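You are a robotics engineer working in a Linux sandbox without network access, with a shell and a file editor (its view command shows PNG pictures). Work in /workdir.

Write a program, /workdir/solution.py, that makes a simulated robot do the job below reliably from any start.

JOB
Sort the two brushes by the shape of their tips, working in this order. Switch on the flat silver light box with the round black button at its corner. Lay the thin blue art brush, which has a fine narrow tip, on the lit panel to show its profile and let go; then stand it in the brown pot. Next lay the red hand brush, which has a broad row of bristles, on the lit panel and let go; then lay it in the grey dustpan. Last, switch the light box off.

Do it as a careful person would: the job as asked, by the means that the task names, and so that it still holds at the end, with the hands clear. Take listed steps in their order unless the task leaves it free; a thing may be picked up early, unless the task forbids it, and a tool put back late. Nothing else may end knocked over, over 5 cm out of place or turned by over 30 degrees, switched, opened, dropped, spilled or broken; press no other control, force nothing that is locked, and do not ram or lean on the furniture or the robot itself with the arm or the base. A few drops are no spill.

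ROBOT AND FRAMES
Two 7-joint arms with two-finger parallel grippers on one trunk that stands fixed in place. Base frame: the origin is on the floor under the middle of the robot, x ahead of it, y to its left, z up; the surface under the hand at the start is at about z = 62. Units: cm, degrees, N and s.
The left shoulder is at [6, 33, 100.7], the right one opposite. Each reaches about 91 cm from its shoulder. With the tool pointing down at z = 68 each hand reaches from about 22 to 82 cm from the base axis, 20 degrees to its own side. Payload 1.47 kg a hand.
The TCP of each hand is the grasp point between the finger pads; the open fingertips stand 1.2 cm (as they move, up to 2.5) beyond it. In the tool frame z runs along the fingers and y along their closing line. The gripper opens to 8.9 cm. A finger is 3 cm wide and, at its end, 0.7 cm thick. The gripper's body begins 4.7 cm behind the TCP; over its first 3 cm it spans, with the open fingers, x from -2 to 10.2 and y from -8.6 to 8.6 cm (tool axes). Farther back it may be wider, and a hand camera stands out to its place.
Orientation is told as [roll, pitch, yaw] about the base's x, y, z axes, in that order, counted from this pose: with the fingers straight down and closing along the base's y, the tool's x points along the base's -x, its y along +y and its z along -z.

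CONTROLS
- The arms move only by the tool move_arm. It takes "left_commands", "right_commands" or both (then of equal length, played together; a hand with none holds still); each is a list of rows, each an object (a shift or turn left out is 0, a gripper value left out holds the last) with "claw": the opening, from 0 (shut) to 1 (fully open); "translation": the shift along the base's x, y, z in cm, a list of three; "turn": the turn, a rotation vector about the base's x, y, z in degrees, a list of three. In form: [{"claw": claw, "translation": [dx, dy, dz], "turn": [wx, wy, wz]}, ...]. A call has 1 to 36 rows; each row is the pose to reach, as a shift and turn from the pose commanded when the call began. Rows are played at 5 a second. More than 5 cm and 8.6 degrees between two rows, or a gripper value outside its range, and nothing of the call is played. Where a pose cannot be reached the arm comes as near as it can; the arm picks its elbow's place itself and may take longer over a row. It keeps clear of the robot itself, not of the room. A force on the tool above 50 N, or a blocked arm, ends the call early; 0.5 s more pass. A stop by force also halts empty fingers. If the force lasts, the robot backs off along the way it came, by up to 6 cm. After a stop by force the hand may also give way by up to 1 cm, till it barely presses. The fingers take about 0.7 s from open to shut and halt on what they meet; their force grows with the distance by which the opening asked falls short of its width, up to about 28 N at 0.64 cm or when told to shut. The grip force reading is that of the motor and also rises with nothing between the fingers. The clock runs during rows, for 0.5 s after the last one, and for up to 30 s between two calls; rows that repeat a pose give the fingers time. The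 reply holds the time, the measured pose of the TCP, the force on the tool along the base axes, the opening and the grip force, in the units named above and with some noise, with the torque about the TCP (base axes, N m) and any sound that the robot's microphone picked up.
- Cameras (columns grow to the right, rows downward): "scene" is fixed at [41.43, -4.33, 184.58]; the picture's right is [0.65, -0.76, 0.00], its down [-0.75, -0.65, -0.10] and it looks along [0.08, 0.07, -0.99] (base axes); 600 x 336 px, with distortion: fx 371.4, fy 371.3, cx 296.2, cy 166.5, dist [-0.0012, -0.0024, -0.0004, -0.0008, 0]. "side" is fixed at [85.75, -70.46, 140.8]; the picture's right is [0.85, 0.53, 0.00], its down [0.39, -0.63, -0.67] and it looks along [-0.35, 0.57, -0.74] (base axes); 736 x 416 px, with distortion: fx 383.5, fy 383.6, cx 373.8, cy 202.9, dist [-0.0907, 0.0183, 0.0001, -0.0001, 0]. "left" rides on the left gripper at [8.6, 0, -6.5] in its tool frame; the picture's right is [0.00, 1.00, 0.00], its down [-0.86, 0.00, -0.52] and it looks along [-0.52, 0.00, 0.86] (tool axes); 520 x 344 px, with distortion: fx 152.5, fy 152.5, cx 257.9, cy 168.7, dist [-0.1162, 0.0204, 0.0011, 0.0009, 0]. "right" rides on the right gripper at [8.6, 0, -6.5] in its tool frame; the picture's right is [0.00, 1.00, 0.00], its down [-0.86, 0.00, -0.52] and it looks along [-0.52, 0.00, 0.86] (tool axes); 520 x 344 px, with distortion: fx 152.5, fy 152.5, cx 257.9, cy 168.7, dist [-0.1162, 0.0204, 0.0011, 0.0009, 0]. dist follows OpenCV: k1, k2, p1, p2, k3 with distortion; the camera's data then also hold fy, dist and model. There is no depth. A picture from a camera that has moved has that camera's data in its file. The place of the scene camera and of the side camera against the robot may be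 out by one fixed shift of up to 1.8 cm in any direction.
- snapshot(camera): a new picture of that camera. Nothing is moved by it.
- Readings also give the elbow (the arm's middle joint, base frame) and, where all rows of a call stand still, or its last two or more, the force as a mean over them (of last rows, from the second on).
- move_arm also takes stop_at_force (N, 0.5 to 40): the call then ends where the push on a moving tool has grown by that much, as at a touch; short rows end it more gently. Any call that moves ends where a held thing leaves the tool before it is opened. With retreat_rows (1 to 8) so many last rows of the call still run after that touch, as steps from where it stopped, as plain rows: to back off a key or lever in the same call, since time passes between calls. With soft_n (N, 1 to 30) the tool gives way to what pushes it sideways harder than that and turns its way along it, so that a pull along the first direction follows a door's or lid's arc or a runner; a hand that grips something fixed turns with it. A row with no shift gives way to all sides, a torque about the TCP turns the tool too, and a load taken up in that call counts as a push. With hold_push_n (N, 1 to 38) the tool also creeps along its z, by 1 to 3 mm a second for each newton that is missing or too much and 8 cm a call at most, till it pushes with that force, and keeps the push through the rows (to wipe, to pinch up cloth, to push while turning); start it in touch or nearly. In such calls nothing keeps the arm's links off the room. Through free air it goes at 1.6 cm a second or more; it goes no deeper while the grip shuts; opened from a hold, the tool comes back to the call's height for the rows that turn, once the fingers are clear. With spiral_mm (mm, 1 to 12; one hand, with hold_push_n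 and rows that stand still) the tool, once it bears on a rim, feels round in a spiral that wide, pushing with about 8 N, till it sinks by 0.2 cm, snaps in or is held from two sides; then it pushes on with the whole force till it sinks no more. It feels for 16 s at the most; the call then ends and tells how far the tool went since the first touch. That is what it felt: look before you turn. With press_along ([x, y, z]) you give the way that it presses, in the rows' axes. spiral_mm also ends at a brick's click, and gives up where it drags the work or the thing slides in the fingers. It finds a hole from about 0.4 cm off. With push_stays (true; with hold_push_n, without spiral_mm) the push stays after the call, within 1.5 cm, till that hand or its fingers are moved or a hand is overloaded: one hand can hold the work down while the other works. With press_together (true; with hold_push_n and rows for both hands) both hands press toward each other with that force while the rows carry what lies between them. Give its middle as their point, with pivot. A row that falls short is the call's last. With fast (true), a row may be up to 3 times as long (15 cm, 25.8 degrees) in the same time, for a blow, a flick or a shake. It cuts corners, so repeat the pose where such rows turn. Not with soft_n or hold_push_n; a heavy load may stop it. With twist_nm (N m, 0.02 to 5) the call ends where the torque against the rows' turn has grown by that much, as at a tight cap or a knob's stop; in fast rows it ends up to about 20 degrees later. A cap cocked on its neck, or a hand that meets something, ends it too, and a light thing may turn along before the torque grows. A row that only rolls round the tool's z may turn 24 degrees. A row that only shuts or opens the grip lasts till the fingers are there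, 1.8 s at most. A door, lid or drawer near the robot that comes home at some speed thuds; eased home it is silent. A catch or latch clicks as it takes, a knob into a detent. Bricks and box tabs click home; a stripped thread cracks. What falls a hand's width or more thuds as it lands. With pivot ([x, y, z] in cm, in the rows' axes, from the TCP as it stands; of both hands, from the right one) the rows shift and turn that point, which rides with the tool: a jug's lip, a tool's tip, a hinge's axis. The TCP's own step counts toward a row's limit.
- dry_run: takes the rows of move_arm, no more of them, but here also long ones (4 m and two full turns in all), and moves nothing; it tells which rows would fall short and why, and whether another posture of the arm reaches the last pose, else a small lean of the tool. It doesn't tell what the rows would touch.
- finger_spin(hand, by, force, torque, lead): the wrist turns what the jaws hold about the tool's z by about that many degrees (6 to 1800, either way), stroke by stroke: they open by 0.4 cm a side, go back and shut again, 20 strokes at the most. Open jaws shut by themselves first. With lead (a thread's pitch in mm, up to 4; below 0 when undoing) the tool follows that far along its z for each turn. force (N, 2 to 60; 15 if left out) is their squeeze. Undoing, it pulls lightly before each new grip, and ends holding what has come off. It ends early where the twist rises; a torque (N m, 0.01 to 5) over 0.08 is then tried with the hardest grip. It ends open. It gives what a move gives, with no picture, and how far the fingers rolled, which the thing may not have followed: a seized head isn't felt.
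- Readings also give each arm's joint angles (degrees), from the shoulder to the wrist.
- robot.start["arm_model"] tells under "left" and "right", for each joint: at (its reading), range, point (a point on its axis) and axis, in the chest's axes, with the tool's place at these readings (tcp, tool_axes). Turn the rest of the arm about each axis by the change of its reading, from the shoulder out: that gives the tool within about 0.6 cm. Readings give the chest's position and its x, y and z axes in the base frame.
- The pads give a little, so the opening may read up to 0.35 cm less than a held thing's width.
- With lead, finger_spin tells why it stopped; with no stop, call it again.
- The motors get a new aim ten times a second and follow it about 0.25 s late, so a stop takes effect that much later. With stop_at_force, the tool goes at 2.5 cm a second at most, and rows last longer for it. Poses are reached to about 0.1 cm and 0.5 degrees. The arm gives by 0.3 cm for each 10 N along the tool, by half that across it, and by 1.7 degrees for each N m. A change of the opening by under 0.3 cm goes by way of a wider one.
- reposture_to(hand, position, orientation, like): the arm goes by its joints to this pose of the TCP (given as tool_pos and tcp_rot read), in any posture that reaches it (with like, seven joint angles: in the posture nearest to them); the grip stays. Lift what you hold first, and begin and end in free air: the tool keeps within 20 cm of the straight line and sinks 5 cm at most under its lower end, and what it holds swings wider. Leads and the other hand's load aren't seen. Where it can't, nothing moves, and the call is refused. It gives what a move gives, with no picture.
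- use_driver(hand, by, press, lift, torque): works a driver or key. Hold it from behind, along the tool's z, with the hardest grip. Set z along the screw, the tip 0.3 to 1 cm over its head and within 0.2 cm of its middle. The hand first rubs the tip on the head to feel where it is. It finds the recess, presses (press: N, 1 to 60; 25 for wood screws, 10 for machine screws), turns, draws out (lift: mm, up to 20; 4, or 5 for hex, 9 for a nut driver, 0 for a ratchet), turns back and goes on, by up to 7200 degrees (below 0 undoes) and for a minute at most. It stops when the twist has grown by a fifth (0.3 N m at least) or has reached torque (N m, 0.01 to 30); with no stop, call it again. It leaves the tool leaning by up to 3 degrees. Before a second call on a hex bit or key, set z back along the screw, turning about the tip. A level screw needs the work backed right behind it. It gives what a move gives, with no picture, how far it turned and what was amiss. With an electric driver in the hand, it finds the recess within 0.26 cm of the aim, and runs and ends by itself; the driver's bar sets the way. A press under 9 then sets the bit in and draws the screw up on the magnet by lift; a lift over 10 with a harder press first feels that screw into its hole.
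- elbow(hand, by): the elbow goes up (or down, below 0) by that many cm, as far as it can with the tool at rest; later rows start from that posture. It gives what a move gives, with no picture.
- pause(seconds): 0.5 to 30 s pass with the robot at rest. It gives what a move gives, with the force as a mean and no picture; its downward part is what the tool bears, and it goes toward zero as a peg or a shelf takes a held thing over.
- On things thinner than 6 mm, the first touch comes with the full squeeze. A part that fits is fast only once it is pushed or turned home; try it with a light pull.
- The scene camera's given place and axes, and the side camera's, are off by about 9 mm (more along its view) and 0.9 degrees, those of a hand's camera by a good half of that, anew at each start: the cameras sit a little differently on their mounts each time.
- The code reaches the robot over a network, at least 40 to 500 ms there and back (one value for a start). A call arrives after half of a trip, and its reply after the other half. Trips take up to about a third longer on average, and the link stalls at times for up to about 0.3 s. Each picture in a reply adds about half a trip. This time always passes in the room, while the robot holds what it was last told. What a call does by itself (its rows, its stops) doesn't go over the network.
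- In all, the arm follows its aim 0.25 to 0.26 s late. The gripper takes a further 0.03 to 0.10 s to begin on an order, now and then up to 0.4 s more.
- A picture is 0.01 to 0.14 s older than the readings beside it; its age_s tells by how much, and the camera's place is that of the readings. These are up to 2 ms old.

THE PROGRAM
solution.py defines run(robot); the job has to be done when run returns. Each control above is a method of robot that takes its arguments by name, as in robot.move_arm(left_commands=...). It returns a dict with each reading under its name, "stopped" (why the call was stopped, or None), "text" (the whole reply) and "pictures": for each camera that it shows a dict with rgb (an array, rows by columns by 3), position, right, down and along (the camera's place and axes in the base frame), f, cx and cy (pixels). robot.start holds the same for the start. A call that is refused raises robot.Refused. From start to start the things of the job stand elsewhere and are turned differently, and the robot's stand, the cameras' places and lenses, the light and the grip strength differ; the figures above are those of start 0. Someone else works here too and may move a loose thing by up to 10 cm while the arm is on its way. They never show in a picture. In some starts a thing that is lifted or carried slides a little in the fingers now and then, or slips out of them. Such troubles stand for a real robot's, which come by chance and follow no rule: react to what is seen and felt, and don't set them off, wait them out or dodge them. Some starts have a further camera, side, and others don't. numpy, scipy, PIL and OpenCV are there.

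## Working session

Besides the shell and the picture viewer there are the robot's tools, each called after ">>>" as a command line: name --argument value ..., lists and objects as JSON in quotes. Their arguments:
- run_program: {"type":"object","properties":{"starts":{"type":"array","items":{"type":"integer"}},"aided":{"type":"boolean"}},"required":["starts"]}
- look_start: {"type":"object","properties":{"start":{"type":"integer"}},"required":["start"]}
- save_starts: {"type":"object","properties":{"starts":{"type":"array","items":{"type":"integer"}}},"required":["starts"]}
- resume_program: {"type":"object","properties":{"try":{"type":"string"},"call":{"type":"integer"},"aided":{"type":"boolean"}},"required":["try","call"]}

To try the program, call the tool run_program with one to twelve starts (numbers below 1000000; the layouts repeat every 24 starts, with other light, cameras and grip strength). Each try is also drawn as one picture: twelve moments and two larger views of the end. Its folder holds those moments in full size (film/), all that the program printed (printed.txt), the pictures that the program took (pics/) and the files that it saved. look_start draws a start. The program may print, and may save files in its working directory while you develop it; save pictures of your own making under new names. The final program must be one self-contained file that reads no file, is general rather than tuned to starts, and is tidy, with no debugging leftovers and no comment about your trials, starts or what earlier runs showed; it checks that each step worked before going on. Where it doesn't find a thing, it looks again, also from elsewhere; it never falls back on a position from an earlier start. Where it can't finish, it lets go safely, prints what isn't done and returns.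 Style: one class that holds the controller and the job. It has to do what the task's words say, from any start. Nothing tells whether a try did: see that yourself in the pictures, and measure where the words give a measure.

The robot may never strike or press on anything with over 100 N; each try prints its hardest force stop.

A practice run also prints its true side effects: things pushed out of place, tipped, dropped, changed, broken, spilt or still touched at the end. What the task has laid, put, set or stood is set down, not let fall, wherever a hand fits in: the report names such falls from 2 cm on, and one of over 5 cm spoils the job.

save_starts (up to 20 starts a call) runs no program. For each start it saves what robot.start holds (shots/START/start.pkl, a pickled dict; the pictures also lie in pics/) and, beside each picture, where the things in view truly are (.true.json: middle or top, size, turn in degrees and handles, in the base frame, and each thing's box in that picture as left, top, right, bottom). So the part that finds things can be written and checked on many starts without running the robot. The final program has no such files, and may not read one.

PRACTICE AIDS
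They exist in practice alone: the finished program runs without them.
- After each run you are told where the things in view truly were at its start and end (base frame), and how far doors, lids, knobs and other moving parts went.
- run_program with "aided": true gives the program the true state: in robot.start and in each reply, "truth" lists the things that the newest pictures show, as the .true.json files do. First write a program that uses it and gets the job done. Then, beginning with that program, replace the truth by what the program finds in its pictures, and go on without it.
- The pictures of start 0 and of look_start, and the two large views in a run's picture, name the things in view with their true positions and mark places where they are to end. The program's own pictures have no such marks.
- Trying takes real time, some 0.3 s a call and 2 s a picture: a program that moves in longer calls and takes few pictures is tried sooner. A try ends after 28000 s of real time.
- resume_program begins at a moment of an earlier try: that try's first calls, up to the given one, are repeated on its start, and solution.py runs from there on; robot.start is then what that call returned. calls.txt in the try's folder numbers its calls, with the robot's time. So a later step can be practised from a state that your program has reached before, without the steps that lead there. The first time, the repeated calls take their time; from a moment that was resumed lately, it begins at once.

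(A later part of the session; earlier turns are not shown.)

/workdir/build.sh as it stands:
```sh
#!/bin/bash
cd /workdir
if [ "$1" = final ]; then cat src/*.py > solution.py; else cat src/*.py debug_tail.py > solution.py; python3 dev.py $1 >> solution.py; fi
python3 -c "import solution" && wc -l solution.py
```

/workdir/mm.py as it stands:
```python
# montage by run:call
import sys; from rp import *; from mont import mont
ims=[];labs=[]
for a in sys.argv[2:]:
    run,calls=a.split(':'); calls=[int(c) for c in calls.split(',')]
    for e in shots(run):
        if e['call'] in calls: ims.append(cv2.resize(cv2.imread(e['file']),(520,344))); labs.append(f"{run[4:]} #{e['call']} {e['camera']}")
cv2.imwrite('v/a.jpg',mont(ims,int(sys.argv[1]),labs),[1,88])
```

```bash
cd /workdir; cat src/40_plan.py src/50_move.py
```

```text
    # ------------------------------------------------------------------ planning

    @staticmethod
    def strain(gap, margin):
        """A cost that is slight where a gap exceeds its margin, and 10 where none is left."""
        return 10 * np.exp(np.minimum(-3 * gap / margin, 4))

    def crowding(self, balls, without=()):
        """The cost of each row of balls for coming near the room and the things."""
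        cost = np.zeros(len(balls))
        balls = balls.astype(np.float32)
        for name, pose in self.things.items():
            if name in without or name == self.held:
                continue
            margin, blocks = self.solids[self.form.get(name, name)]
            local = self.to_local(pose, balls[..., :3]).astype(np.float32)
            gap = np.inf
            for block in np.array(blocks, np.float32):
                beyond = np.maximum(np.abs(local - block[:3]) - block[3:6], 0)
                flat = np.maximum(np.hypot(beyond[..., 0], beyond[..., 1]) - block[6], 0)
                gap = np.minimum(gap, np.hypot(flat, beyond[..., 2]))
            cost += self.strain((gap - balls[..., 3]).min(1), margin)
        return cost

    def awkwardness(self, hand, joints, misses, carried, without=()):
        """The cost of rows of joint angles: reach, joint stops, the other arm, the room and the things."""
        low, high = self.arms[hand]["range"].T
        room = np.minimum(joints - low, high - joints)
        room[:, 3] = np.minimum(joints[:, 3] - 40, room[:, 3])
        balls = self.arm_balls(hand, joints, carried)
        other = self.resting_balls(HANDS[hand == "left"])
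        own = balls[:, 1::2, None]
        apart = np.linalg.norm(own[..., :3] - other[:, :3], axis=3) - own[..., 3] - other[:, 3]
        return (self.strain(room, 18).sum(1) + 10 * misses + self.strain(apart.min((1, 2)), 8)
                + self.crowding(balls, without))

    def rest_pose(self, hand, inward=0.0, tilt=0.0):
        """A high pose near the shoulder; swung inward, the hand camera overlooks the desk."""
        yaw = self.wrap(self.things["desk"][3]) - SIDE[hand] * inward
        wrist = self.arms[hand]["points"][1] + 39 * self.heading(yaw) + [0, 0, 34]
        return self.backed_off([*wrist, yaw + SIDE[hand] * 28, tilt], -25)

    def resting_balls(self, hand):
        joints = self.posture(hand, self.rest_pose(hand)[None])[0]
        return self.arm_balls(hand, joints, np.array([[0, 0, -5, 8.0], [0, 0, -15, 7.0]]))[0]

    def pose_cost(self, hand, poses, opening, without):
        """The cost of working at tool poses (any array of them), coming in along the fingers."""
        cost = 0.0
        for distance in (0, 5, HOVER):
            near = self.backed_off(poses.reshape(-1, 5), distance)
            cost = np.maximum(cost, self.awkwardness(
                hand, *self.posture(hand, near), self.hand_balls(opening), without))
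        for failed, penalty in self.shunned[hand]:
            alike = np.abs(self.wrap(near[:, 3:] - failed[3:])).max(1) < 12
            cost += penalty * (alike & (np.linalg.norm(near[:, :3] - failed[:3], axis=1) < HOVER))
        return cost.reshape(poses.shape[:-1])

    def grasps(self, name):
        """Ways to hold a brush, as tool poses in its frame, and how much each is disliked."""
        form = self.form[name]
        heights = TIP_HEIGHTS[form]
        if name == "art brush":
            along, flip, tilt, height = self.grid(
                [-6.5, -3.5, -1, 0.5, 2, 5.5], [0, 180], [-48, -35, -22, -11, 0, 11, 20], heights).T
            dislike = np.abs(along + 0.5) * 0.12 + (tilt / 36) ** 2
        else:
            along, flip, tilt, height = self.grid(
                [1, 3, 5.5] if form == name else [4.5, 6.5], [0, 180], [-42, -30, -15, 0, 15, 25], heights).T
            dislike = np.abs(along - HAND_BALANCE) * 0.4 + np.abs(tilt) * 0.03 + height - heights[0]
        grasps = np.column_stack([along, 0 * along, 0 * along, flip, tilt])
        grasps[:, 2] = height + FINGER_CORNER * np.abs(np.sin(np.radians(tilt)))
        return self.backed_off(grasps, self.finger_reach(WIDTH[form])), dislike

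    def jaws(self, name, skew=0):
        return min(1.2 * WIDTH[self.form[name]] + 2.0 + 0.06 * abs(skew), FULL_OPENING)

    def taking_pose(self, name, grasp, skew):
        """The tool pose for a grasp. Fingers set askew turn the brush into line as they shut."""
        reach = self.finger_reach(WIDTH[self.form[name]])
        tips = self.backed_off(grasp, -reach) + [0, 0, 0, skew, 0]
        return self.compose(self.things[name], self.backed_off(tips, reach))

    def panel_margin(self, name, local):
        """How far a brush at these poses in the light box's frame lies inside the panel's edge."""
        balls = self.thing_balls(name)
        middles = self.to_base(local[..., None, :], balls[:, :3]) - PANEL_MIDDLE
        return (PANEL_HALF - np.abs(middles[..., :2]) - balls[:, 3:]).min((-1, -2))

    def lying_cost(self, name, places, without):
        """The cost of a brush at these poses for coming near the other things."""
        balls = self.thing_balls(name)
        middles = self.to_base(places[:, None], balls[:, :3])
        return self.crowding(np.dstack([middles, np.broadcast_to(balls[:, 3], middles.shape[:2])]), without)

    def places(self, name, target):
        """Poses at which a brush can be put down at the target, and their costs."""
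        if target == "pot":
            places = self.compose(self.things[target], self.grid(0, 0, 0, np.arange(0, 360, 15)))
            return places, np.zeros(len(places))
        if target == "light box":
            local = self.grid(np.arange(-9, 6, 2.0), np.arange(-12, 13, 3.0), BOX_HEIGHT, np.arange(0, 360, 15))
            cost = self.strain(self.panel_margin(name, local), 3.0)
        else:
            local = self.grid(np.arange(3, 11, 1.0), np.arange(-6, 7, 1.0), PAN_FLOOR, np.arange(0, 360, 10))
            cost = 0.06 * np.sum((local[:, :2] - PAN_MIDDLE[:2]) ** 2, 1)
        places, cost = self.compose(self.things[target], local[cost < 4]), cost[cost < 4]
        cost += self.lying_cost(name, places, self.touched(name, target))
        good = np.flatnonzero(cost < cost.min() + 1.5)
        good = good[np.argsort(np.linalg.norm(places[good, :2], axis=1))[:200]]
        if target == "light box":
            cost[good] += self.onward_cost(name, places[good])
        good = good[np.argsort(cost[good], kind="stable")[:70]]
        return places[good], cost[good]

    @staticmethod
    def touched(name, support):
        """What the fingers may come right up to, at work on a brush that lies on this support."""
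        return (name, support) if support == "light box" else (name,)

    def endings(self, hand, name, target, grasps, places):
        """Tool poses [grasp, place] that put a brush down at these places of the target, and their costs."""
        jaws, touched = self.jaws(name), self.touched(name, target)
        if target != "pot":
            poses = self.compose(places, grasps[:, None])
            return poses, self.pose_cost(hand, poses, jaws, touched)
        cos, sin = np.cos(np.radians(LEAN)), np.sin(np.radians(LEAN))
        along, _, above, flip, tilt = (grasps + [ART_HALF, 0, -ART_RADIUS, 0, 0]).T
        upright = np.column_stack([0.4 + along * sin - above * cos, 0 * along,
                                   POT_FLOOR + along * cos + above * sin, flip, tilt + 90 - LEAN])
        poses = self.compose(places, upright[:, None])
        fit = (flip == 0) & (tilt < -20) & (np.abs(along - 13.5) < 2)
        cost = np.full(poses.shape[:2], 99.0)
        if fit.any():
            cost[fit] = np.maximum(*[self.pose_cost(hand, poses[fit] + [0, 0, rise, 0, 0], jaws, touched)
                                     for rise in (0, POT_HEIGHT + 2)])
        return poses, cost

    def onward_cost(self, name, places):
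        """For places on the panel, the least cost of taking a brush from there to where it belongs."""
        grasps, dislike = self.grasps(name)
        homes, fitting = self.places(name, HOME[name])
        best = np.full(len(places), TOO_COSTLY)
        for hand in HANDS:
            ending = dislike + (fitting + self.endings(hand, name, HOME[name], grasps, homes)[1]).min(1)
            fit = np.argsort(ending)[:min(12, (ending < TOO_COSTLY).sum())]
            if len(fit):
                taking = self.endings(hand, name, "light box", grasps[fit], places)[1]
                best = np.minimum(best, (ending[fit, None] + taking).min(0))
        return best

    def plan_grasp(self, name, target):
        """The cost, hand, grasp and skew that best take a brush from where it lies to the target."""
        grasps, dislike = self.grasps(name)
        touched = self.touched(name, "light box" if self.things[name][2] > DESK_Z + 1 else "desk")
        places, fitting = self.places(name, target)
        skews = SKEWS.get(self.form[name], [0])
        plans = [(np.inf, None, None, 0)]
        for hand in HANDS:
            poses = self.wound(hand, [self.taking_pose(name, grasps, skew) for skew in skews])
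            taking = dislike + [self.pose_cost(hand, row, self.jaws(name, skew), touched)
                                for row, skew in zip(poses, skews)]
            for cost, row in zip(taking[1:], poses[1:]):  # askew, the fingers swing the brush round
                swung = self.held_pose(row, grasps)
                cost += 4 + 0.03 * np.abs(self.wrap(swung[:, 3] - self.things[name][3]))
                cost += 0.3 * np.minimum(self.lying_cost(name, swung, touched), 10)
            fit = np.flatnonzero(taking.min(0) < 2 * TOO_COSTLY)
            if len(fit):
                way = taking[:, fit].argmin(0)
                ends, cost = self.endings(hand, name, target, grasps[fit], places)
                cost = taking[way, fit] + (cost + fitting + self.detour(hand, poses[way, fit, None], ends)).min(1)
                plans.append((cost.min(), hand, grasps[fit[cost.argmin()]], skews[way[cost.argmin()]]))
        return min(plans, key=lambda plan: plan[0])

    def lies_badly(self, name):
        """Whether a brush had better be laid anew on the panel before it is taken to where it belongs."""
        if name == "art brush" and not self.lies_within(name, "light box"):
            return True  # only there is it sure to lie level, with ends that can be told apart
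        cost = self.plan_grasp(name, HOME[name])[0]
        return cost > TOO_COSTLY / 2 and cost > self.plan_grasp(name, "light box")[0] + 2

    def plan_ending(self, target):
        """The cost and the tool pose at which the held brush is best put down at the target."""
        hand, name = self.holder, self.held
        places, fitting = self.places(name, target)
        ends, cost = self.endings(hand, name, target, self.grasp[None], places)
        cost = cost[0] + fitting + self.detour(hand, self.pose(hand), ends[0])
        return cost.min(), ends[0, cost.argmin()]

    def easiest(self, hand, poses):
        """Of some tool poses in free air, the one that suits the arm best, and its cost."""
        cost = self.awkwardness(hand, *self.posture(hand, poses), self.carried_balls(hand))
        cost += self.detour(hand, self.pose(hand), poses) + self.exposure(hand, poses)
        return cost.min(), poses[cost.argmin()]

    def exposure(self, hand, poses):
        """The cost of carrying a load high, or near the desk's edge."""
        height = poses[..., 2] - DESK_Z
        inside = (DESK_HALF - np.abs(self.to_local(self.things["desk"], poses[..., :3])[..., :2])).min(-1)
        return (hand == self.holder) * (0.05 * height + 3 * self.ramp(height / 2 - inside, 0, 12))

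    def detour(self, hand, start, ends):
        """A small cost for long ways and turns."""
        change = self.wound(hand, ends) - start
        return 0.02 * np.linalg.norm(change[..., :2], axis=-1) + 0.006 * np.abs(change[..., 3])

    @staticmethod
    def pace(corners, stride):
        """After how many rows each of these tool poses is reached, at a stride in cm."""
        change = np.diff(corners, axis=0)
        rows = np.maximum(np.linalg.norm(change[:, :3], axis=1) / stride, np.linalg.norm(change[:, 3:], axis=1) / 7.5)
        return np.append(0, np.cumsum(rows + 1e-6))

    def along(self, corners, shares, stride):
        """Tool poses at these shares of the way along some corners."""
        marks = self.pace(corners, stride)
        return np.column_stack([np.interp(shares * marks[-1], marks, column) for column in corners.T])

    def route(self, hand, goal):
        """The corners of a clear way for the tool from where it is to the goal."""
        start, goal = self.pose(hand), self.wound(hand, goal)
        middle = (start + goal) / 2
        routes = []
        for rise in (None, 0, 4, 9, 16):
            for aside in np.vstack([np.zeros(3), *[r * self.heading(np.arange(0, 360, 60)) for r in (9, 20)]]):
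                corners = np.array([start, start, middle + [*aside, 0, 0], goal, goal])
                if rise is not None:
                    corners[1:4, 2] = max(start[2], goal[2]) + rise
                routes.append(corners)
                if aside.any() and rise in (0, 9):
                    routes.append(np.array([start, [*corners[2, :3], *start[3:]], corners[2],
                                            [*corners[2, :3], *goal[3:]], goal]))
        routes = np.array(routes)
        paths = np.array([self.along(corners, np.linspace(0, 1, 36), 4.0) for corners in routes])
        joints, misses = self.follow(hand, self.joints(hand), paths)
        cost = self.awkwardness(hand, joints.reshape(-1, 7), 0.3 * misses.ravel(), self.carried_balls(hand))
        cost = cost.reshape(len(routes), -1)
        effort = 0.03 * np.linalg.norm(np.diff(routes[..., :3], axis=1), axis=2).sum(1)
        effort += 0.06 * np.abs(joints[:, -1, 2])  # the elbow's swing out of its upright plane
        effort += 6 * (joints[:, -1, 5] < FLIPPED)
        effort += 4 * self.exposure(hand, paths).mean(1)
        given = cost[:, :1] * (np.linalg.norm(paths[..., :3] - start[:3], axis=2) < 4)  # by where the hand is now
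        best = ((cost - given).max(1) + 2 * cost.mean(1) + effort).argmin()
        if cost[best].max() > max(TOO_COSTLY, cost[best, 0] + 2):
            self.shunned[hand].append((goal, 10))
            raise RuntimeError(f"no clear way for the {hand} hand")
        return routes[best, 1:]

    # ------------------------------------------------------------------ moving

    def send(self, hand, poses, opening=None, **options):
        """Play tool poses as the rows of one call; returns why it was stopped, or None."""
        tcp, tool = self.aim[hand]
        turns = Rotation.from_matrix(self.tool_axes(poses) @ tool.T).as_rotvec(degrees=True)
        steps = np.hstack([poses[:, :3] - tcp, turns])
        lead = int(np.linalg.norm(turns[0]) / 8)  # rows that undo a roll which a stop has left
        steps = np.vstack([np.linspace(0, steps[0], lead + 2)[1:], steps[1:]])
        rows = [{"translation": step[:3].tolist(), "turn": step[3:].tolist()} for step in steps]
        if opening is not None:
            rows = [dict(row, claw=opening / FULL_OPENING) for row in rows]
        self.readings.update(self.robot.move_arm(**{hand + "_commands": rows}, **options))
        self.aim[hand] = poses[-1, :3], self.tool_axes(poses[-1])
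        tcp, tool = self.measured(hand)
        astray = np.linalg.norm(tcp - self.aim[hand][0]) > 0.8 or np.abs(tool - self.aim[hand][1]).max() > 0.04
        if self.readings["stopped"] or astray:
            self.aim[hand] = tcp, tool
        self.check_hold()
        return self.readings["stopped"]

    def glide(self, hand, corners, opening=None):
        """Move through free air along tool poses, starting and stopping gently."""
        corners = np.vstack([self.pose(hand), corners])
        stride = 2.5 if hand == self.holder else 4.0
        rows = self.pace(corners, stride)[-1]
        calls = int(np.ceil(rows / 21))
        speed = np.array([0.25, 0.5, 0.75] + [1] * int(np.ceil(max(rows / calls - 3, 0))) + [0.75, 0.5, 0.25, 0])
        for call in range(calls):
            poses = self.along(corners, (call + np.cumsum(speed) / speed.sum()) / calls, stride)
            if self.send(hand, poses, opening):
                raise RuntimeError(f"the {hand} arm was stopped on its way")
        if np.linalg.norm(self.pose(hand)[:3] - corners[-1, :3]) > 1.0:
            raise RuntimeError(f"the {hand} arm fell short")

    def shift(self, hand, goal):
        """Glide straight to a nearby tool pose."""
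        self.glide(hand, [self.wound(hand, goal, self.joints(hand)[6])])

    def creep(self, hand, goal, force):
        """Move straight to a tool pose, slowing toward its end; tells whether a touch ended the move."""
        start, goal = self.pose(hand), self.wound(hand, goal, self.joints(hand)[6])
        self.way_back.setdefault(hand, start)
        length = max(np.linalg.norm((goal - start)[:3]), 0.1)
        left = np.concatenate([np.arange(length - 0.3, 1.6, -max(0.5, length / 26)), np.arange(1.4, -0.1, -0.2)])
        poses = goal + (start - goal) * (left[left < length] / length)[:, None]
        return bool(self.send(hand, poses, stop_at_force=force))

    def withdraw(self, hand, goal=None):
        """Take a hand straight up from its work, the way it came or to a given pose."""
        came_from = self.way_back.pop(hand, None)
        goal = came_from if goal is None else goal
        if goal is not None:
            self.shift(hand, goal)

    def set_jaws(self, hand, opening, rows=1):
        """Open or shut the fingers with the tool at rest; more rows make it slower."""
        openings = np.linspace(self.opening(hand), opening, rows + 1)[1:]
        commands = [{"claw": float(np.clip(value / FULL_OPENING, 0, 1))} for value in openings]
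        self.readings.update(self.robot.move_arm(**{hand + "_commands": commands}))

    def check_hold(self):
        if self.held and self.opening(self.holder) < 0.3 * WIDTH[self.form[self.held]]:
            name = self.let_go()
            self.doubt[name] = np.inf
            raise RuntimeError(f"the {name} is not in the fingers")

    def let_go(self):
        """Note that the held brush now lies where the hand had it; returns its name."""
        name, pose = self.held, self.held_pose(self.pose(self.holder), self.grasp)
        pose[2] = self.ground(pose[:3])
        self.things[name], self.doubt[name] = pose, 3.0
        self.holder = self.held = self.grasp = None
        return name

    def flipped(self, hand):
        return self.joints(hand)[5] < FLIPPED

    def straighten(self, hand):
        """Bring an elbow that has swung out to a side back above the arm, and a flipped wrist back."""
        if abs(self.joints(hand)[2]) <= 30 and not self.flipped(hand):
            return
        for goal in (self.pose(hand), self.pose(hand) + [0, 0, 10, 0, 0], self.rest_pose(hand)):
            like = self.posture(hand, goal[None])[0][0]
            cost = self.awkwardness(hand, np.linspace(self.joints(hand), like, 15), 0, self.carried_balls(hand))
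            if abs(like[6]) < 168 and cost.max() < max(TOO_COSTLY, cost[0] + 2):
                with suppress(self.robot.Refused):
                    self.readings.update(self.robot.reposture_to(
                        hand=hand, position=goal[:3].tolist(), orientation=[0.0, -goal[4], self.wrap(goal[3])],
                        like=like.tolist()))
                    self.aim[hand] = self.measured(hand)
                    return
            if not self.flipped(hand):
                return

    def travel(self, hand, goal, opening=None):
        if self.flipped(hand):
            self.straighten(hand)
        if 15 < abs(self.joints(hand)[2]) < 75:  # a leaning elbow would swing out farther on the way
            with suppress(self.robot.Refused):
                self.readings.update(self.robot.elbow(hand=hand, by=10))
        self.glide(hand, self.route(hand, goal), opening)

    def rest(self, hand):
        goal = self.rest_pose(hand)
        if np.abs(self.pose(hand) - self.wound(hand, goal)).max() > 2:
            self.travel(hand, goal, None if hand == self.holder else FULL_OPENING)
            if hand != self.holder:
                self.straighten(hand)

    def reach(self, hand, goal, opening=None):
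        """Send a hand to a pose, with the other one out of its way."""
        self.rest(HANDS[hand == "left"])
        self.travel(hand, goal, opening)
```

```bash
cd /workdir; python3 mm.py 2 035_start19:57,61,65,69; sed -n 55,66p runs/035_start19/calls.txt | cut -c1-260; cat dev.py | head -80; cat hooks.py
```

```text
55 151.5 s move_arm
56 157.0 s move_arm
57 157.4 s snapshot
58 159.2 s move_arm
59 161.4 s move_arm
60 167.3 s move_arm
61 167.7 s snapshot
62 169.6 s move_arm
63 170.8 s elbow
64 174.0 s move_arm
65 174.3 s snapshot
66 175.8 s elbow
import pickle,sys
A,H,L,P,D='art brush','hand brush','light box','pot','dustpan'
C={}
if sys.argv[1:]==['hooks']: exec(open('hooks.py').read())
out=[]
for s,c in C.items():
    st=pickle.load(open(f'shots/{s}/start.pkl','rb')); out.append((list(st['left_tool_pos'])+list(st['right_tool_pos']),c))
print('\nDEV =',out)
print("SLIPS =", [(A,P,2,10,30)] if sys.argv[1:]==['slips'] else [(H,L,1,3,12),(H,D,1,4,20)] if sys.argv[1:]==['slips2'] else [])
C={37:{('force',A,L):(-35,(-45,45)),('drop',H,L):(0.9,-35)},
   38:{('drop',H,L):(0.5,35)},
   40:{('drop',H,D):(0.3,-35)}}
```

View /workdir/v/a.jpg

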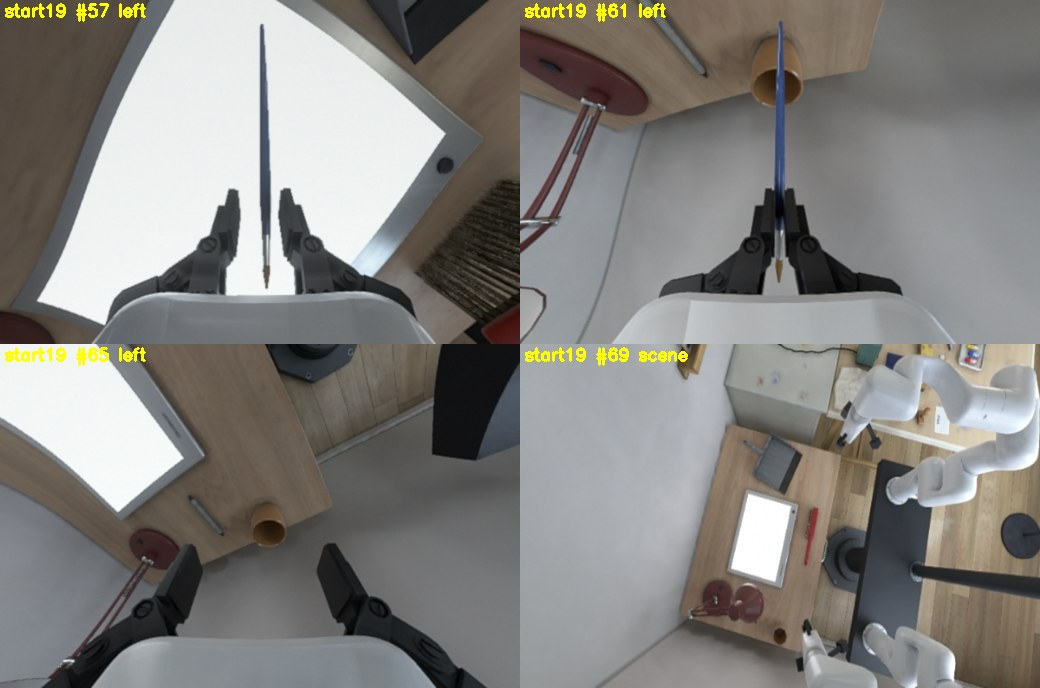

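```bash
cd /workdir; grep -v '^$' runs/035_start15/printed.txt | cut -c1-200 | sed -n '/^#83 /,/^#94 /p'; python3 mm.py 2 035_start15:87,89,92,93,94,95
```

```text
#83 move r t226 p[51.27, -47.21, 74.56] r[0.1, 0.0, 29.0] F[-0.2, 0.0, -2.5] w3.61 q[-15, 24, -2, 128, 2, 29, 132] 
   out_of_balance ['right'] -> False  (0.0s)
   plan_ending ['dustpan'] -> (np.float64(2.6573663440590933), array([ 36. , -82.7,  68.5, 739.8,   0. ]))  (0.1s)
#84 move r t231 p[40.12, -78.19, 76.51] r[0.0, 0.2, 19.5] F[0.0, -0.5, 0.4] w4.85 q[-46, 34, -8, 105, 6, 41, 103] 
#85 move r t232 p[40.12, -78.18, 76.51] r[0.0, 0.2, 19.6] F[0.0, -0.5, -0.9] w0.0 q[-46, 34, -8, 105, 6, 41, 103] 
SLIP at [  43.3  -74.9   76.5 -340.2    0. ] edge 45.8 pot [69.2 -6.7] w 0.0
Setback: the hand brush is not in the fingers
#86 move r t234 p[39.48, -79.09, 84.07] r[-0.2, -0.1, 29.9] F[0.3, -0.6, 0.3] w8.9 q[-47, 27, -8, 103, 4, 50, 93] 
#87 snap right
   hand brush: True [ 55.5 -87.1  62.  219. ] brush on its left d2.7 sc [(0.52, 0.7), 0, (0.61, 0.76), (0.52, 1.0)] err [-1.9  1. ] -3 tilt 90
#88 move r t239 p[43.5, -87.06, 84.1] r[0.1, -19.8, -0.3] F[-0.3, -0.1, -0.5] w8.9 q[-56, 38, -5, 89, 28, 47, 103] 
#89 snap right
   hand brush: True [ 55.6 -86.8  62.  220. ] brush on its left d1.0 sc [0, 0, (0.86, 1.0), (0.53, 1.0)] err [-1.8  1.3] -2 tilt 90
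   plan_grasp ['hand brush', 'dustpan'] -> (inf, None, None, 0)  (0.1s)
   plan_grasp ['hand brush', 'light box'] -> (inf, None, None, 0)  (0.8s)
   plan_grasp ['hand brush', 'dustpan'] -> (inf, None, None, 0)  (0.1s)
Setback: no way to take the hand brush
#90 move r t244 p[43.53, -86.72, 84.05] r[0.1, -19.8, -0.2] F[0.4, -0.1, 0.0] w8.9 q[-56, 37, -5, 90, 28, 46, 103] 
#91 snap right
   hand brush: True [ 55.5 -86.8  62.  220. ] brush on its left d1.0 sc [0, 0, (0.86, 1.0), (0.52, 1.0)] err [-1.9  1.3] -2 tilt 90
   plan_grasp ['hand brush', 'dustpan'] -> (inf, None, None, 0)  (0.1s)
   plan_grasp ['hand brush', 'light box'] -> (inf, None, None, 0)  (0.8s)
   plan_grasp ['hand brush', 'dustpan'] -> (inf, None, None, 0)  (0.1s)
Setback: no way to take the hand brush
#92 move r t248 p[43.56, -86.7, 83.97] r[0.1, -19.8, -0.2] F[-0.2, -0.4, 0.5] w8.9 q[-56, 37, -5, 90, 28, 46, 103] 
#93 snap right
   hand brush: True [ 55.6 -86.8  62.  220.1] brush on its left d1.0 sc [0, 0, (0.85, 1.0), (0.52, 1.0)] err [-1.8  1.3] -2 tilt 90
   plan_grasp ['hand brush', 'dustpan'] -> (inf, None, None, 0)  (0.1s)
   plan_grasp ['hand brush', 'light box'] -> (inf, None, None, 0)  (0.8s)
   plan_grasp ['hand brush', 'dustpan'] -> (inf, None, None, 0)  (0.1s)
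Setback: no way to take the hand brush
#94 move r t254 p[43.65, -86.66, 84.07] r[0.1, -19.8, -0.2] F[-0.5, 0.0, 0.3] w8.9 q[-56, 37, -5, 90, 28, 46, 103] 
```

View /workdir/v/a.jpg

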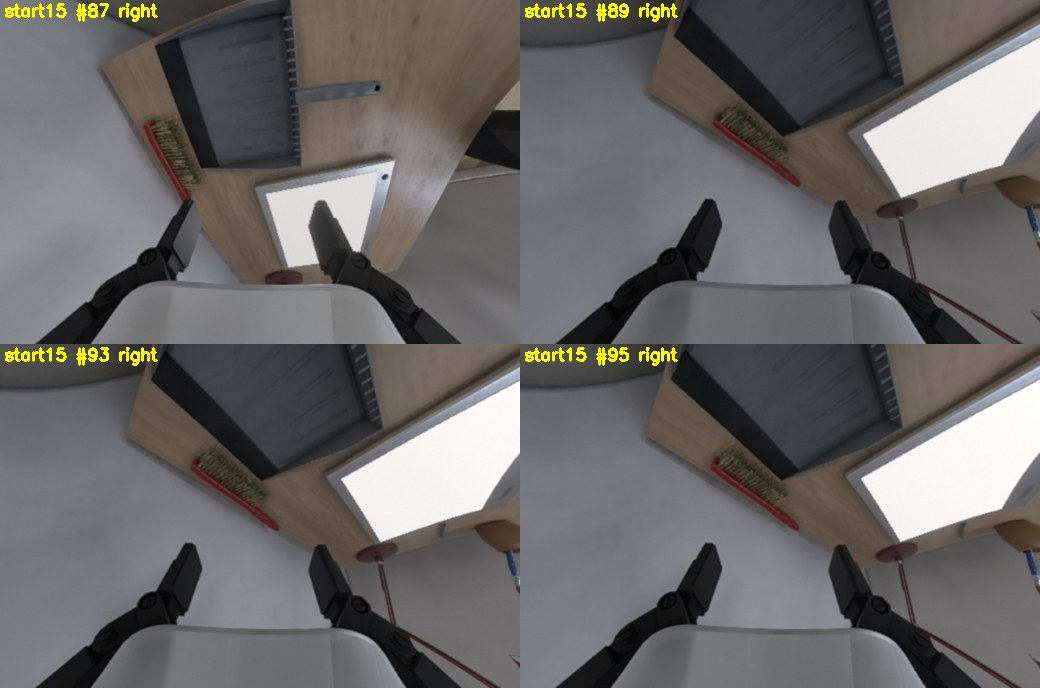

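```bash
cd /workdir; cat src/30_vision.py; awk 'length>120{print FILENAME": "FNR}' src/*.py; ./build.sh
```

```text
    # ------------------------------------------------------------------ cameras

    @staticmethod
    def distort(view, x, y):
        k1, k2, p1, p2, k3 = view["dist"]
        square = x * x + y * y
        gain = 1 + square * (k1 + square * (k2 + square * k3))
        return (x * gain + 2 * p1 * x * y + p2 * (square + 2 * x * x),
                y * gain + 2 * p2 * x * y + p1 * (square + 2 * y * y))

    def project(self, view, points):
        """Columns and rows of base-frame points; those behind the lens fall outside the picture."""
        seen = (points - view["origin"]).astype(np.float32) @ view["axes"].T.astype(np.float32)
        depth = np.maximum(seen[..., 2], 1e-3)
        x, y = np.clip(seen[..., 0] / depth, -3, 3), np.clip(seen[..., 1] / depth, -3, 3)
        x, y = self.distort(view, x, y)
        return x * view["f"][0] + view["centre"][0], y * view["f"][1] + view["centre"][1]

    def unproject(self, view, pixels):
        """Unit rays of pixels, in the camera's axes."""
        goal = (pixels - view["centre"]) / view["f"]
        plain = goal.copy()
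        for _ in range(40):
            plain += 0.5 * (goal - np.stack(self.distort(view, plain[..., 0], plain[..., 1]), -1))
        rays = np.concatenate([plain, np.ones_like(plain[..., :1])], -1)
        return rays / np.linalg.norm(rays, axis=-1, keepdims=True)

    def lens(self, camera, picture):
        """The place, axes and optics of the camera that took a picture."""
        axes = np.array([picture["right"], picture["down"], picture["along"]], float)
        axes /= np.linalg.norm(axes, axis=1, keepdims=True)
        return {"camera": camera, "axes": axes,
                "origin": np.array(picture["position"]) + self.camera_shift.get(camera, np.zeros(3)) @ axes,
                "f": (float(picture["f"]), float(picture.get("fy", picture["f"]))),
                "centre": (float(picture["cx"]), float(picture["cy"])),
                "dist": [float(k) for k in picture.get("dist", np.zeros(5))]}

    def snapshot(self, camera):
        return self.robot.snapshot(camera=camera)["pictures"][camera]

    def look(self, camera):
        return self.make_view(camera, self.snapshot(camera))

    def calibrate(self, hand, pictures):
        """Correct a hand camera's place by where it sees the open fingertips."""
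        levels = [picture["rgb"].max(2).astype(np.float32) for picture in pictures]
        levels = [level / max(np.percentile(level[200:280, 140:380], 10), 1) for level in levels]
        for level in [np.max(levels, 0)] + levels:
            dark = cv2.morphologyEx((level[175:] < 1.55).astype(np.uint8), cv2.MORPH_OPEN, np.ones((3, 3)))
            labels = cv2.connectedComponents(dark)[1]
            tips = []
            for first, last in ((150, 230), (285, 365)):
                counts = np.bincount(labels[60:90, first:last].ravel(), minlength=2)
                rows, columns = np.nonzero(labels[:, first:last] == counts[1:].argmax() + 1)
                if len(rows):
                    tips.append([first + columns[rows < rows.min() + 5].mean(), 175 + rows.min()])
            if len(tips) < 2 or abs(tips[0][1] - tips[1][1]) > 3 or tips[0][1] < 180:
                continue
            view = self.lens(hand, pictures[-1])
            tcp, tool = self.measured(hand)
            rays = self.unproject(view, np.array(tips)) @ view["axes"]
            across = np.eye(3) - rays[:, :, None] * rays[:, None]
            ends = tcp + FINGERTIPS @ tool.T
            shift = np.linalg.solve(across.sum(0), np.einsum("nij,nj->i", across, ends)) - view["origin"]
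            if np.linalg.norm(shift) < 2.5:
                self.camera_shift[hand] += view["axes"] @ shift
                return

    def unhidden(self, view, rays):
        """Which rays pass the arms and what they hold."""
        clear = np.ones(rays.shape[:2], bool)
        for hand in HANDS:
            balls = self.present_balls(hand)
            own = hand == view["camera"]
            for *middle, radius in balls[len(LINK_BALLS):-3] if own else balls:
                offset = middle - view["origin"]
                room = offset @ offset - (radius + (0.2 if own else 1.0)) ** 2
                if room > 0:
                    clear &= rays @ offset < np.sqrt(room)
        return clear

    def wood_tone(self, camera, tones, on_desk):
        """The desk's log colour, against which all colours are judged whatever the light."""
        if camera not in self.wood:
            bright = tones[tones[..., 1] > np.percentile(tones[..., 1], 40)]
            warmth = bright[:, 0] - bright[:, 2]
            grey = np.median(bright[warmth < np.percentile(warmth, 40)], 0)
            self.wood[camera] = grey - grey[1] + WOOD_TONE
        for slack in (0.06, 0.04):
            change = tones - self.wood[camera]
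            alike = on_desk & (np.abs(np.diff(change)) < slack).all(-1) & (np.abs(change[..., 1]) < 0.7)
            if alike.sum() > 200:
                self.wood[camera] = np.median(tones[alike], 0)
        return self.wood[camera]

    def make_view(self, camera, picture):
        """A picture with its lens and, for each colour, a map from -1 (no) over 0 (hidden) to 1."""
        view = self.lens(camera, picture)
        rgb = picture["rgb"]
        height, width = rgb.shape[:2]
        if camera not in self.rays:
            pixels = np.stack(np.meshgrid(np.arange(1.0, width, 3), np.arange(1.0, height, 3)), -1)
            self.rays[camera] = self.unproject(view, pixels)
        rays = self.rays[camera] @ view["axes"]
        clear = self.unhidden(view, rays)
        ground = view["origin"] + rays * (view["origin"][2] - DESK_Z) / np.maximum(-rays[..., 2:], 1e-3)
        tone = np.log(cv2.GaussianBlur(rgb.astype(np.float32), (0, 0), 0.6) + 3)
        tone -= self.wood_tone(camera, tone[1::3, 1::3], clear & self.on_desk(ground, 0)).astype(np.float32)
        light = tone.mean(2)
        red_green, green_blue = tone[..., 0] - tone[..., 1], tone[..., 1] - tone[..., 2]
        warmth = red_green + green_blue
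        ramp = self.ramp
        level = rgb.astype(np.float32).mean(2)
        around = cv2.morphologyEx(level, cv2.MORPH_CLOSE, np.ones((13, 13)))
        white = ramp(level, 200, 220)
        streak = ramp(around - level, 8, 50) * ramp(around, 205, 220)  # a thin shadow on the lit panel
        glare = ramp(cv2.blur(white, (45, 45)), 0.0, 0.4)  # which washes colours out
        red = ramp((red_green - np.maximum(green_blue, 0)) * (1 + glare), 0.18, 0.45)
        olive = ramp((green_blue - red_green) * (1 + glare), 0.03, 0.13) * ramp(-red_green, -0.14, -0.08)
        neutral = np.maximum(ramp(-warmth, 0.10, 0.28), white)
        colours = {
            "wood": ramp(-np.abs(warmth), -0.28, -0.10) * ramp(-red_green, -0.25, -0.12) * ramp(light, -0.7, -0.4),
            "warm": ramp(warmth, -0.25, 0.0),
            "silver": neutral * ramp(light, -0.35, -0.1),
            "grey": neutral * ramp(-light, -0.3, -0.1) * ramp(light, -1.0, -0.6),
            "black": ramp(-light, 0.45, 0.95) * ramp(-red_green, -0.3, -0.1),
            "dark": ramp(-light, -0.05, 0.65),
            "red": red,
            "maroon": ramp(red_green, 0.05, 0.2) * ramp(-green_blue, 0.0, 0.1),
            "brown": ramp(green_blue, 0.05, 0.2) * ramp(red_green, -0.02, 0.08),
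            "bristly": ramp(cv2.blur(np.maximum(olive, streak * (1 - red)), (5, 5)), 0.05, 0.45),
            "cool": np.maximum(ramp(-warmth, 0.0, 0.8) * (1 - white), streak),
            "blue": np.maximum(ramp(-green_blue, 0.22, 0.42) * ramp(-warmth, 0.3, 0.5), streak),
            "white": white,
        }
        seen = np.kron(clear, np.ones((3, 3), np.float32))
        seen = cv2.copyMakeBorder(seen, 0, 3, 0, 3, cv2.BORDER_REPLICATE)[:height, :width]
        view["maps"] = {name: (2 * value - 1).astype(np.float32) * seen for name, value in colours.items()}
        view["maps"].update(seen=np.ascontiguousarray(seen), tone=tone, level=level)
        return view

    def sample(self, view, points, *names):
        """The named maps' values where base-frame points appear."""
        columns, rows = self.project(view, points)
        count = columns.size
        block = [np.resize(axis.astype(np.float32), (count // 1024 + 1, 1024)) for axis in (columns, rows)]
        values = [cv2.remap(view["maps"][name], *block, cv2.INTER_LINEAR) for name in names]
        values = [v.reshape(-1, *v.shape[2:])[:count].reshape(columns.shape + v.shape[2:]) for v in values]
        return values[0] if len(names) == 1 else values

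    # ------------------------------------------------------------------ finding things

    def make_shapes(self):
        """For each form of a thing: the least score, search steps (cm, degrees), turn of symmetry, and parts.

        A part is (colour, weight, points); a weight below 0 says that the colour is absent there.
        """
        grid, span = self.grid, np.linspace

        def ring(radius, z, count=16):
            return radius * self.heading(np.arange(count) * 360 / count) + [0, 0, z]

        def frame(x, y, z):
            return np.vstack([grid([-x, x], span(-y, y, 14), z), grid(span(-x, x, 11), [-y, y], z)])

        def ends(reach):
            return np.vstack([grid(reach, 0, 5.2), grid(np.negative(reach), 0, 7.0)])

        shaft = span(-7.5, 7.5, 14)
        head, handle = span(-0.5, 13.4, 10), span(-13.4, -2.5, 8)
        leaning = span([3.0, 0, 8.8], [6.6, 0, 13.6], 8)  # the shaft above the pot's rim
        beside = np.vstack([leaning + step for step in ([0, 1, 0], [0, -1, 0], [0.8, 0, -0.6], [-0.8, 0, 0.6])])
        shapes = {
            "light box": (0.5, 2.0, 6, 180, [
                ("silver", 3, np.vstack([frame(15.3, 20.3, 2.2), frame(8, 12, 2.2)[::3]])),
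                ("wood", 1, frame(17.8, 22.8, 1.0)), ("silver", -2, frame(17.0, 22.0, 1.5))]),
            "lit panel": (0.5, 1.5, 6, 180, [
                ("white", 1, np.vstack([frame(*PANEL_HALF - inset, BOX_HEIGHT) for inset in (0.8, 3)])),
                ("white", -1, frame(*PANEL_HALF + 0.8, BOX_HEIGHT))]),
            "button": (0.35, 0.3, 360, 360, [
                ("dark", 1, np.vstack([ring(0.55, 0, 8), ring(0.25, 0, 4)])), ("dark", -1, ring(1.3, 0))]),
            "art brush": (0.22, 0.4, 3, 180, [
                ("cool", 3, grid(shaft, 0, ART_RADIUS)), ("blue", 2, grid(shaft, 0, ART_RADIUS)),
                ("cool", -3, grid(shaft, [-1.0, 1.0], ART_RADIUS)),
                ("blue", -0.5, grid([-9.2, -8.6, 8.6, 9.2], 0, ART_RADIUS))]),
            "standing brush": (0.45, 0.5, 5, 360, [("blue", 1, leaning), ("blue", -0.5, beside)]),
            "hand brush": (0.55, 0.8, 5, 360, [
                ("red", 3, grid(head, [-1.0, 0, 1.0], 5.6)), ("red", 2, grid(handle, [-0.4, 0.4], 6.7)),
                ("red", -2, grid(head, [-2.6, 2.6], 5.6)), ("red", -2, grid(handle, [-1.7, 1.7], 6.7)),
                ("red", 1, ends([13.0, 13.4, 13.8])), ("red", -1, ends([14.6, 15.2, 16.0])),
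                ("wood", -1, grid(span(1, 11, 6), 0, [2, 3.5]))]),
            "brush on its back": (0.67, 0.8, 5, 360, [
                ("bristly", 4, grid(span(-0.5, 13.4, 9), [-2.0, 2.0], 5.4)), ("red", 3, grid(handle[1:-2], 0, 1.2)),
                ("bristly", -2, grid([-2.2, -3.0, 15.0, 15.8], [-2.4, 2.4], 6.2)),
                ("red", -1, grid(handle[:-2], [-1.8, 1.8], 1.2)), ("red", -2, grid(head[1:-1], 0, 6.0)),
                ("white", -1, grid(head[1:], [-1.0, 1.0], 2.0))]),
            "pot": (0.4, 0.8, 360, 360, [
                ("brown", 2, np.vstack([ring(2.7, z, 8) for z in (1, 3, 5)])), ("brown", 2, ring(3.2, 8.2)),
                ("brown", -2, ring(4.5, 8.5)), ("brown", -1, ring(4.3, 0.3))]),
            "dustpan": (0.5, 1.2, 5, 360, [
                ("grey", 2, grid([1, 5, 9], span(-9, 9, 5), 0.3)), ("grey", 1, grid(12.2, span(-10, 10, 9), 0.3)),
                ("black", 3, grid([13.7, 16.5], span(-11.3, 11.3, 9), 0.3)),
                ("black", -1, grid(17.9, span(-11, 11, 9), 0)),
                ("black", -1, grid([15.5, 16.7], [-13.0, 13.0], 0)),
                ("grey", 1, grid(span(-15, -6, 6), 0, 5.3)),
                ("grey", -1, grid(span(-15, -9, 4), [-2.5, 2.5], 5.3))]),
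        }
        grip = span([-13.2, 4.0, 2.2], [-2.5, 3.35, 2.2], 9)
        parts = [("red", 3, grid(head, 2.3, 3.4)), ("red", 2, grip), ("bristly", 3, grid(head, [-1.6, 0.4], 3.0)),
                 ("red", -2, grid(head, 0.8, 3.4)), ("red", -1, grid(head[2:], 4.2, 1.0)),
                 ("red", -2, np.vstack([grip + [0, 1.6, 0], grip - [0, 1.6, 0]])),
                 ("red", 1, np.array([[13.2, 2.3, 3.4], [-13.5, 4.0, 1.8]])),
                 ("red", -1, np.array([[15.1, 2.3, 2.0], [-15.0, 4.0, 1.8]]))]
        for form, back in ON_SIDE.items():
            shapes[form] = (0.5, 0.8, 5, 360, [(*part[:2], part[2] * [1, back, 1]) for part in parts])
        return shapes

    def agreement(self, view, parts, poses):
        """How well a thing at these poses explains the picture (-1 to 1), and the share in sight."""
        total = sum(abs(weight) for _, weight, _ in parts)
        score, share = 0.0, 0.0
        for colour, weight, points in parts:
            value, seen = self.sample(view, self.to_base(poses[:, None], points), colour, "seen")
            score = score + weight * value.mean(1) / total
            share = share + abs(weight) * seen.mean(1) / total
        return score, share

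    def match(self, view, form, middle, radius, least_share=0.5):
        """The pose within a radius that best explains the picture: (pose, score, share in sight), or None."""
        least_score, step, turn, symmetry, parts = self.shapes[form]
        offsets = self.grid(*[np.arange(-radius, radius + step / 2, step)] * 2, 0)
        places = middle[:3] + offsets[np.linalg.norm(offsets, axis=1) <= radius + step]
        places = places[self.on_desk(places, 3.0)]
        if not len(places):
            return None
        if form != "button":
            places[:, 2] = DESK_Z if form in FORMS["light box"] else self.ground(places)
        colour, _, points = parts[0]
        promise = self.sample(view, places + [0, 0, points[:, 2].mean()], colour)
        places = places[np.argsort(-promise)[:1000]]
        yaws = np.arange(0, symmetry, turn)
        poses = np.column_stack([np.repeat(places, len(yaws), 0), np.tile(yaws, len(places))])
        if form in FORMS["hand brush"] and "hand brush" in self.handled:
            poses[:, 2] = np.maximum(*[self.ground(self.to_base(poses, [x, 0, 0])) for x in (HAND_BALANCE, 12)])
        sparse = [(colour, weight, points[::1 + len(points) // 20]) for colour, weight, points in parts]
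        scores = self.agreement(view, sparse, poses)[0]
        around = np.arange(-2, 3) / 2
        nudges = self.grid(around * step, around * step, 0, around * turn if turn < 360 else 0)
        found = []
        for _ in range(4):
            pose = poses[scores.argmax()]
            alike = np.abs(self.wrap(poses[:, 3] - pose[3])) < 20
            scores[alike & (np.linalg.norm(poses[:, :2] - pose[:2], axis=1) < 4 * step)] = -1
            for scale in (1.5, 1.0, 0.5, 0.3):
                trials = pose + nudges * scale
                value = self.agreement(view, parts, trials)[0]
                weight = np.exp((value - value.max()) / 0.004)
                pose = weight @ trials / weight.sum()
            score, share = self.agreement(view, parts, pose[None])
            found.append((pose, float(score[0]), float(share[0])))
        pose, score, share = max(found, key=lambda hit: hit[1])
        if share < least_share or score < share * (least_score + 0.3 * (1 - share)):
            return None
        return pose, score, share

    def fit_desk(self, views):
        """The desk's pose, square to the light box, from its back and side edges."""
        def edges(x, y):
            return np.vstack([self.grid(np.linspace(-30, 30, 16), [-y, y], 0),
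                              self.grid(x, np.linspace(-44, 44, 23), 0)])

        parts = [("warm", -np.sign(offset), edges(*DESK_HALF + offset)) for offset in (-3, -1, 1, 3)]
        box = self.things["light box"]
        box = box + [0, 0, 0, 180 * (self.heading(box[3]) @ box[:3] < 0)]
        poses = self.compose(box, self.grid(np.arange(-18, 19), np.arange(-27, 28), 0, 0))
        return poses[sum(self.agreement(view, parts, poses)[0] for view in views).argmax()]

    def on_desk(self, places, beyond):
        if "desk" not in self.things:
            return (places[..., 0] > 12) & (np.hypot(places[..., 0], places[..., 1]) < 110)
        return (np.abs(self.to_local(self.things["desk"], places)[..., :2]) < DESK_HALF + beyond).all(-1)

    def ground(self, places):
        """The height of the desk or the light box under these places."""
        on_box = (np.abs(self.to_local(self.things["light box"], places)[..., :2]) < BOX_HALF).all(-1)
        return DESK_Z + BOX_HEIGHT * on_box

    def face_box(self, view, pose):
        """Turn a light box's outline so that its button is at the right corner."""
        if "light box" in self.things:
            return pose + [0, 0, 0, 180 * (abs(self.wrap(pose[3] - self.things["light box"][3])) > 90)]
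        best, faced = 0, None
        for turned in (pose, pose + [0, 0, 0, 180]):
            hit = self.match(view, "button", self.to_base(turned, BUTTON), 2.0)
            if hit and hit[1] > best:
                best, faced = hit[1], turned
        return faced

    def art_brush_fits(self, view, shaft):
        """Poses of the art brush on the line of its shaft, and how well each fits the colours along it."""
        along = np.arange(-20, 20, 0.2)
        strip = self.to_base(shaft, self.grid(along, np.linspace(-1.4, 1.4, 15), ART_RADIUS))
        tone, seen = self.sample(view, strip.reshape(-1, 15, 3), "tone", "seen")
        left, right = tone[:, :2].mean(1), tone[:, -2:].mean(1)
        plain = (seen.min(1) > 0.9) & (np.abs(left - right).max(1) < 0.35)
        contrast = tone.mean(1) - (left + right) / 2
        measured = np.stack([contrast[:, 2] - contrast[:, 0], -contrast.mean(1)]) * plain
        middles, sides = self.grid(np.arange(-9, 9, 0.1), [1, -1]).T
        places = sides[:, None] * (along - middles[:, None])
        expected = np.stack([np.interp(places, ART_PROFILE[0], row) for row in ART_PROFILE[1:]], 1) * plain
        sizes = np.linalg.norm(expected, axis=2) * np.linalg.norm(measured, axis=1)
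        fits = ((expected * measured).sum(2) / np.maximum(sizes, 1e-6)) @ [0.6, 0.4]
        return self.compose(shaft, np.column_stack([middles, 0 * middles, 0 * middles, 90 - 90 * sides])), fits

    def find_lamp(self, views):
        """Keep clear of the dark red shade over the desk: the space that looks so from every side."""
        points = self.to_base(self.things["desk"], self.grid(
            np.arange(-30, 36, 1.5), np.arange(-48, 55, 1.5), np.arange(20, 52, 1.5)))
        votes = np.array([self.sample(view, points, "maroon") for view in views])
        hull = points[((votes > 0.3).sum(0) >= 2) & (votes > -0.3).all(0)]
        if len(hull) < 40:
            return False
        middle = np.median(hull, 0)
        hull = hull[np.linalg.norm(hull - middle, axis=1) < 13]
        self.things["lamp"] = np.append(hull.mean(0), 0)
        self.solids["lamp"] = (5.0, [(0, 0, 1, 0, 0, 9, 8)])
        return True

    def spot(self, view, name, form, reach, least_share):
        """Look for one form of a thing, within reach of where it was or anywhere: (pose, score, share), or None."""
        if form == "standing brush":
            return self.match(view, form, self.things["pot"], 0.5, least_share)
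        middle, radius = (self.things[name], reach) if reach else (np.array([45, 0, DESK_Z]), 95)
        hit = self.match(view, form, middle, radius, least_share)
        if not hit:
            return None
        pose = hit[0]
        if name == "light box":
            pose = self.face_box(view, pose)
            if form == "lit panel" and pose is not None:
                pose = self.compose(pose, [-PANEL_MIDDLE[0], 0, 0, 0])
        elif form == "art brush":
            poses, fits = self.art_brush_fits(view, pose)
            poses[:, 2] = self.ground(poses[:, :3])
            pose = poses[fits.argmax()] if fits.max() > 0.7 else None
        return None if pose is None else (pose, *hit[1:])

    def notice(self, views, name, reach=None, least_share=0.65, any_form=True):
        """Update a thing's pose from the best of these pictures; tells whether any showed it."""
        found = []
        for view in views:
            for form in FORMS.get(name, [name]) if any_form else [self.form.get(name, name)]:
                hit = self.spot(view, name, form, reach, least_share)
                if hit:
                    pose, score, share = hit
                    distance = np.linalg.norm(pose[:3] - view["origin"])
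                    doubt = (0.3 + 0.0006 * distance ** 2 if view["camera"] in HANDS else 4.5) / share ** 3
                    found.append((score - 0.05 * doubt, doubt, form if form in self.solids else name, pose))
        if not found:
            return False
        _, doubt, form, pose = max(found, key=lambda hit: hit[0])
        known = self.doubt.get(name, np.inf)
        if doubt <= known + 0.3 or not self.near(pose, self.things[name], doubt + known):
            self.things[name], self.form[name], self.doubt[name] = pose, form, doubt
        return True

1503 solution.py
```

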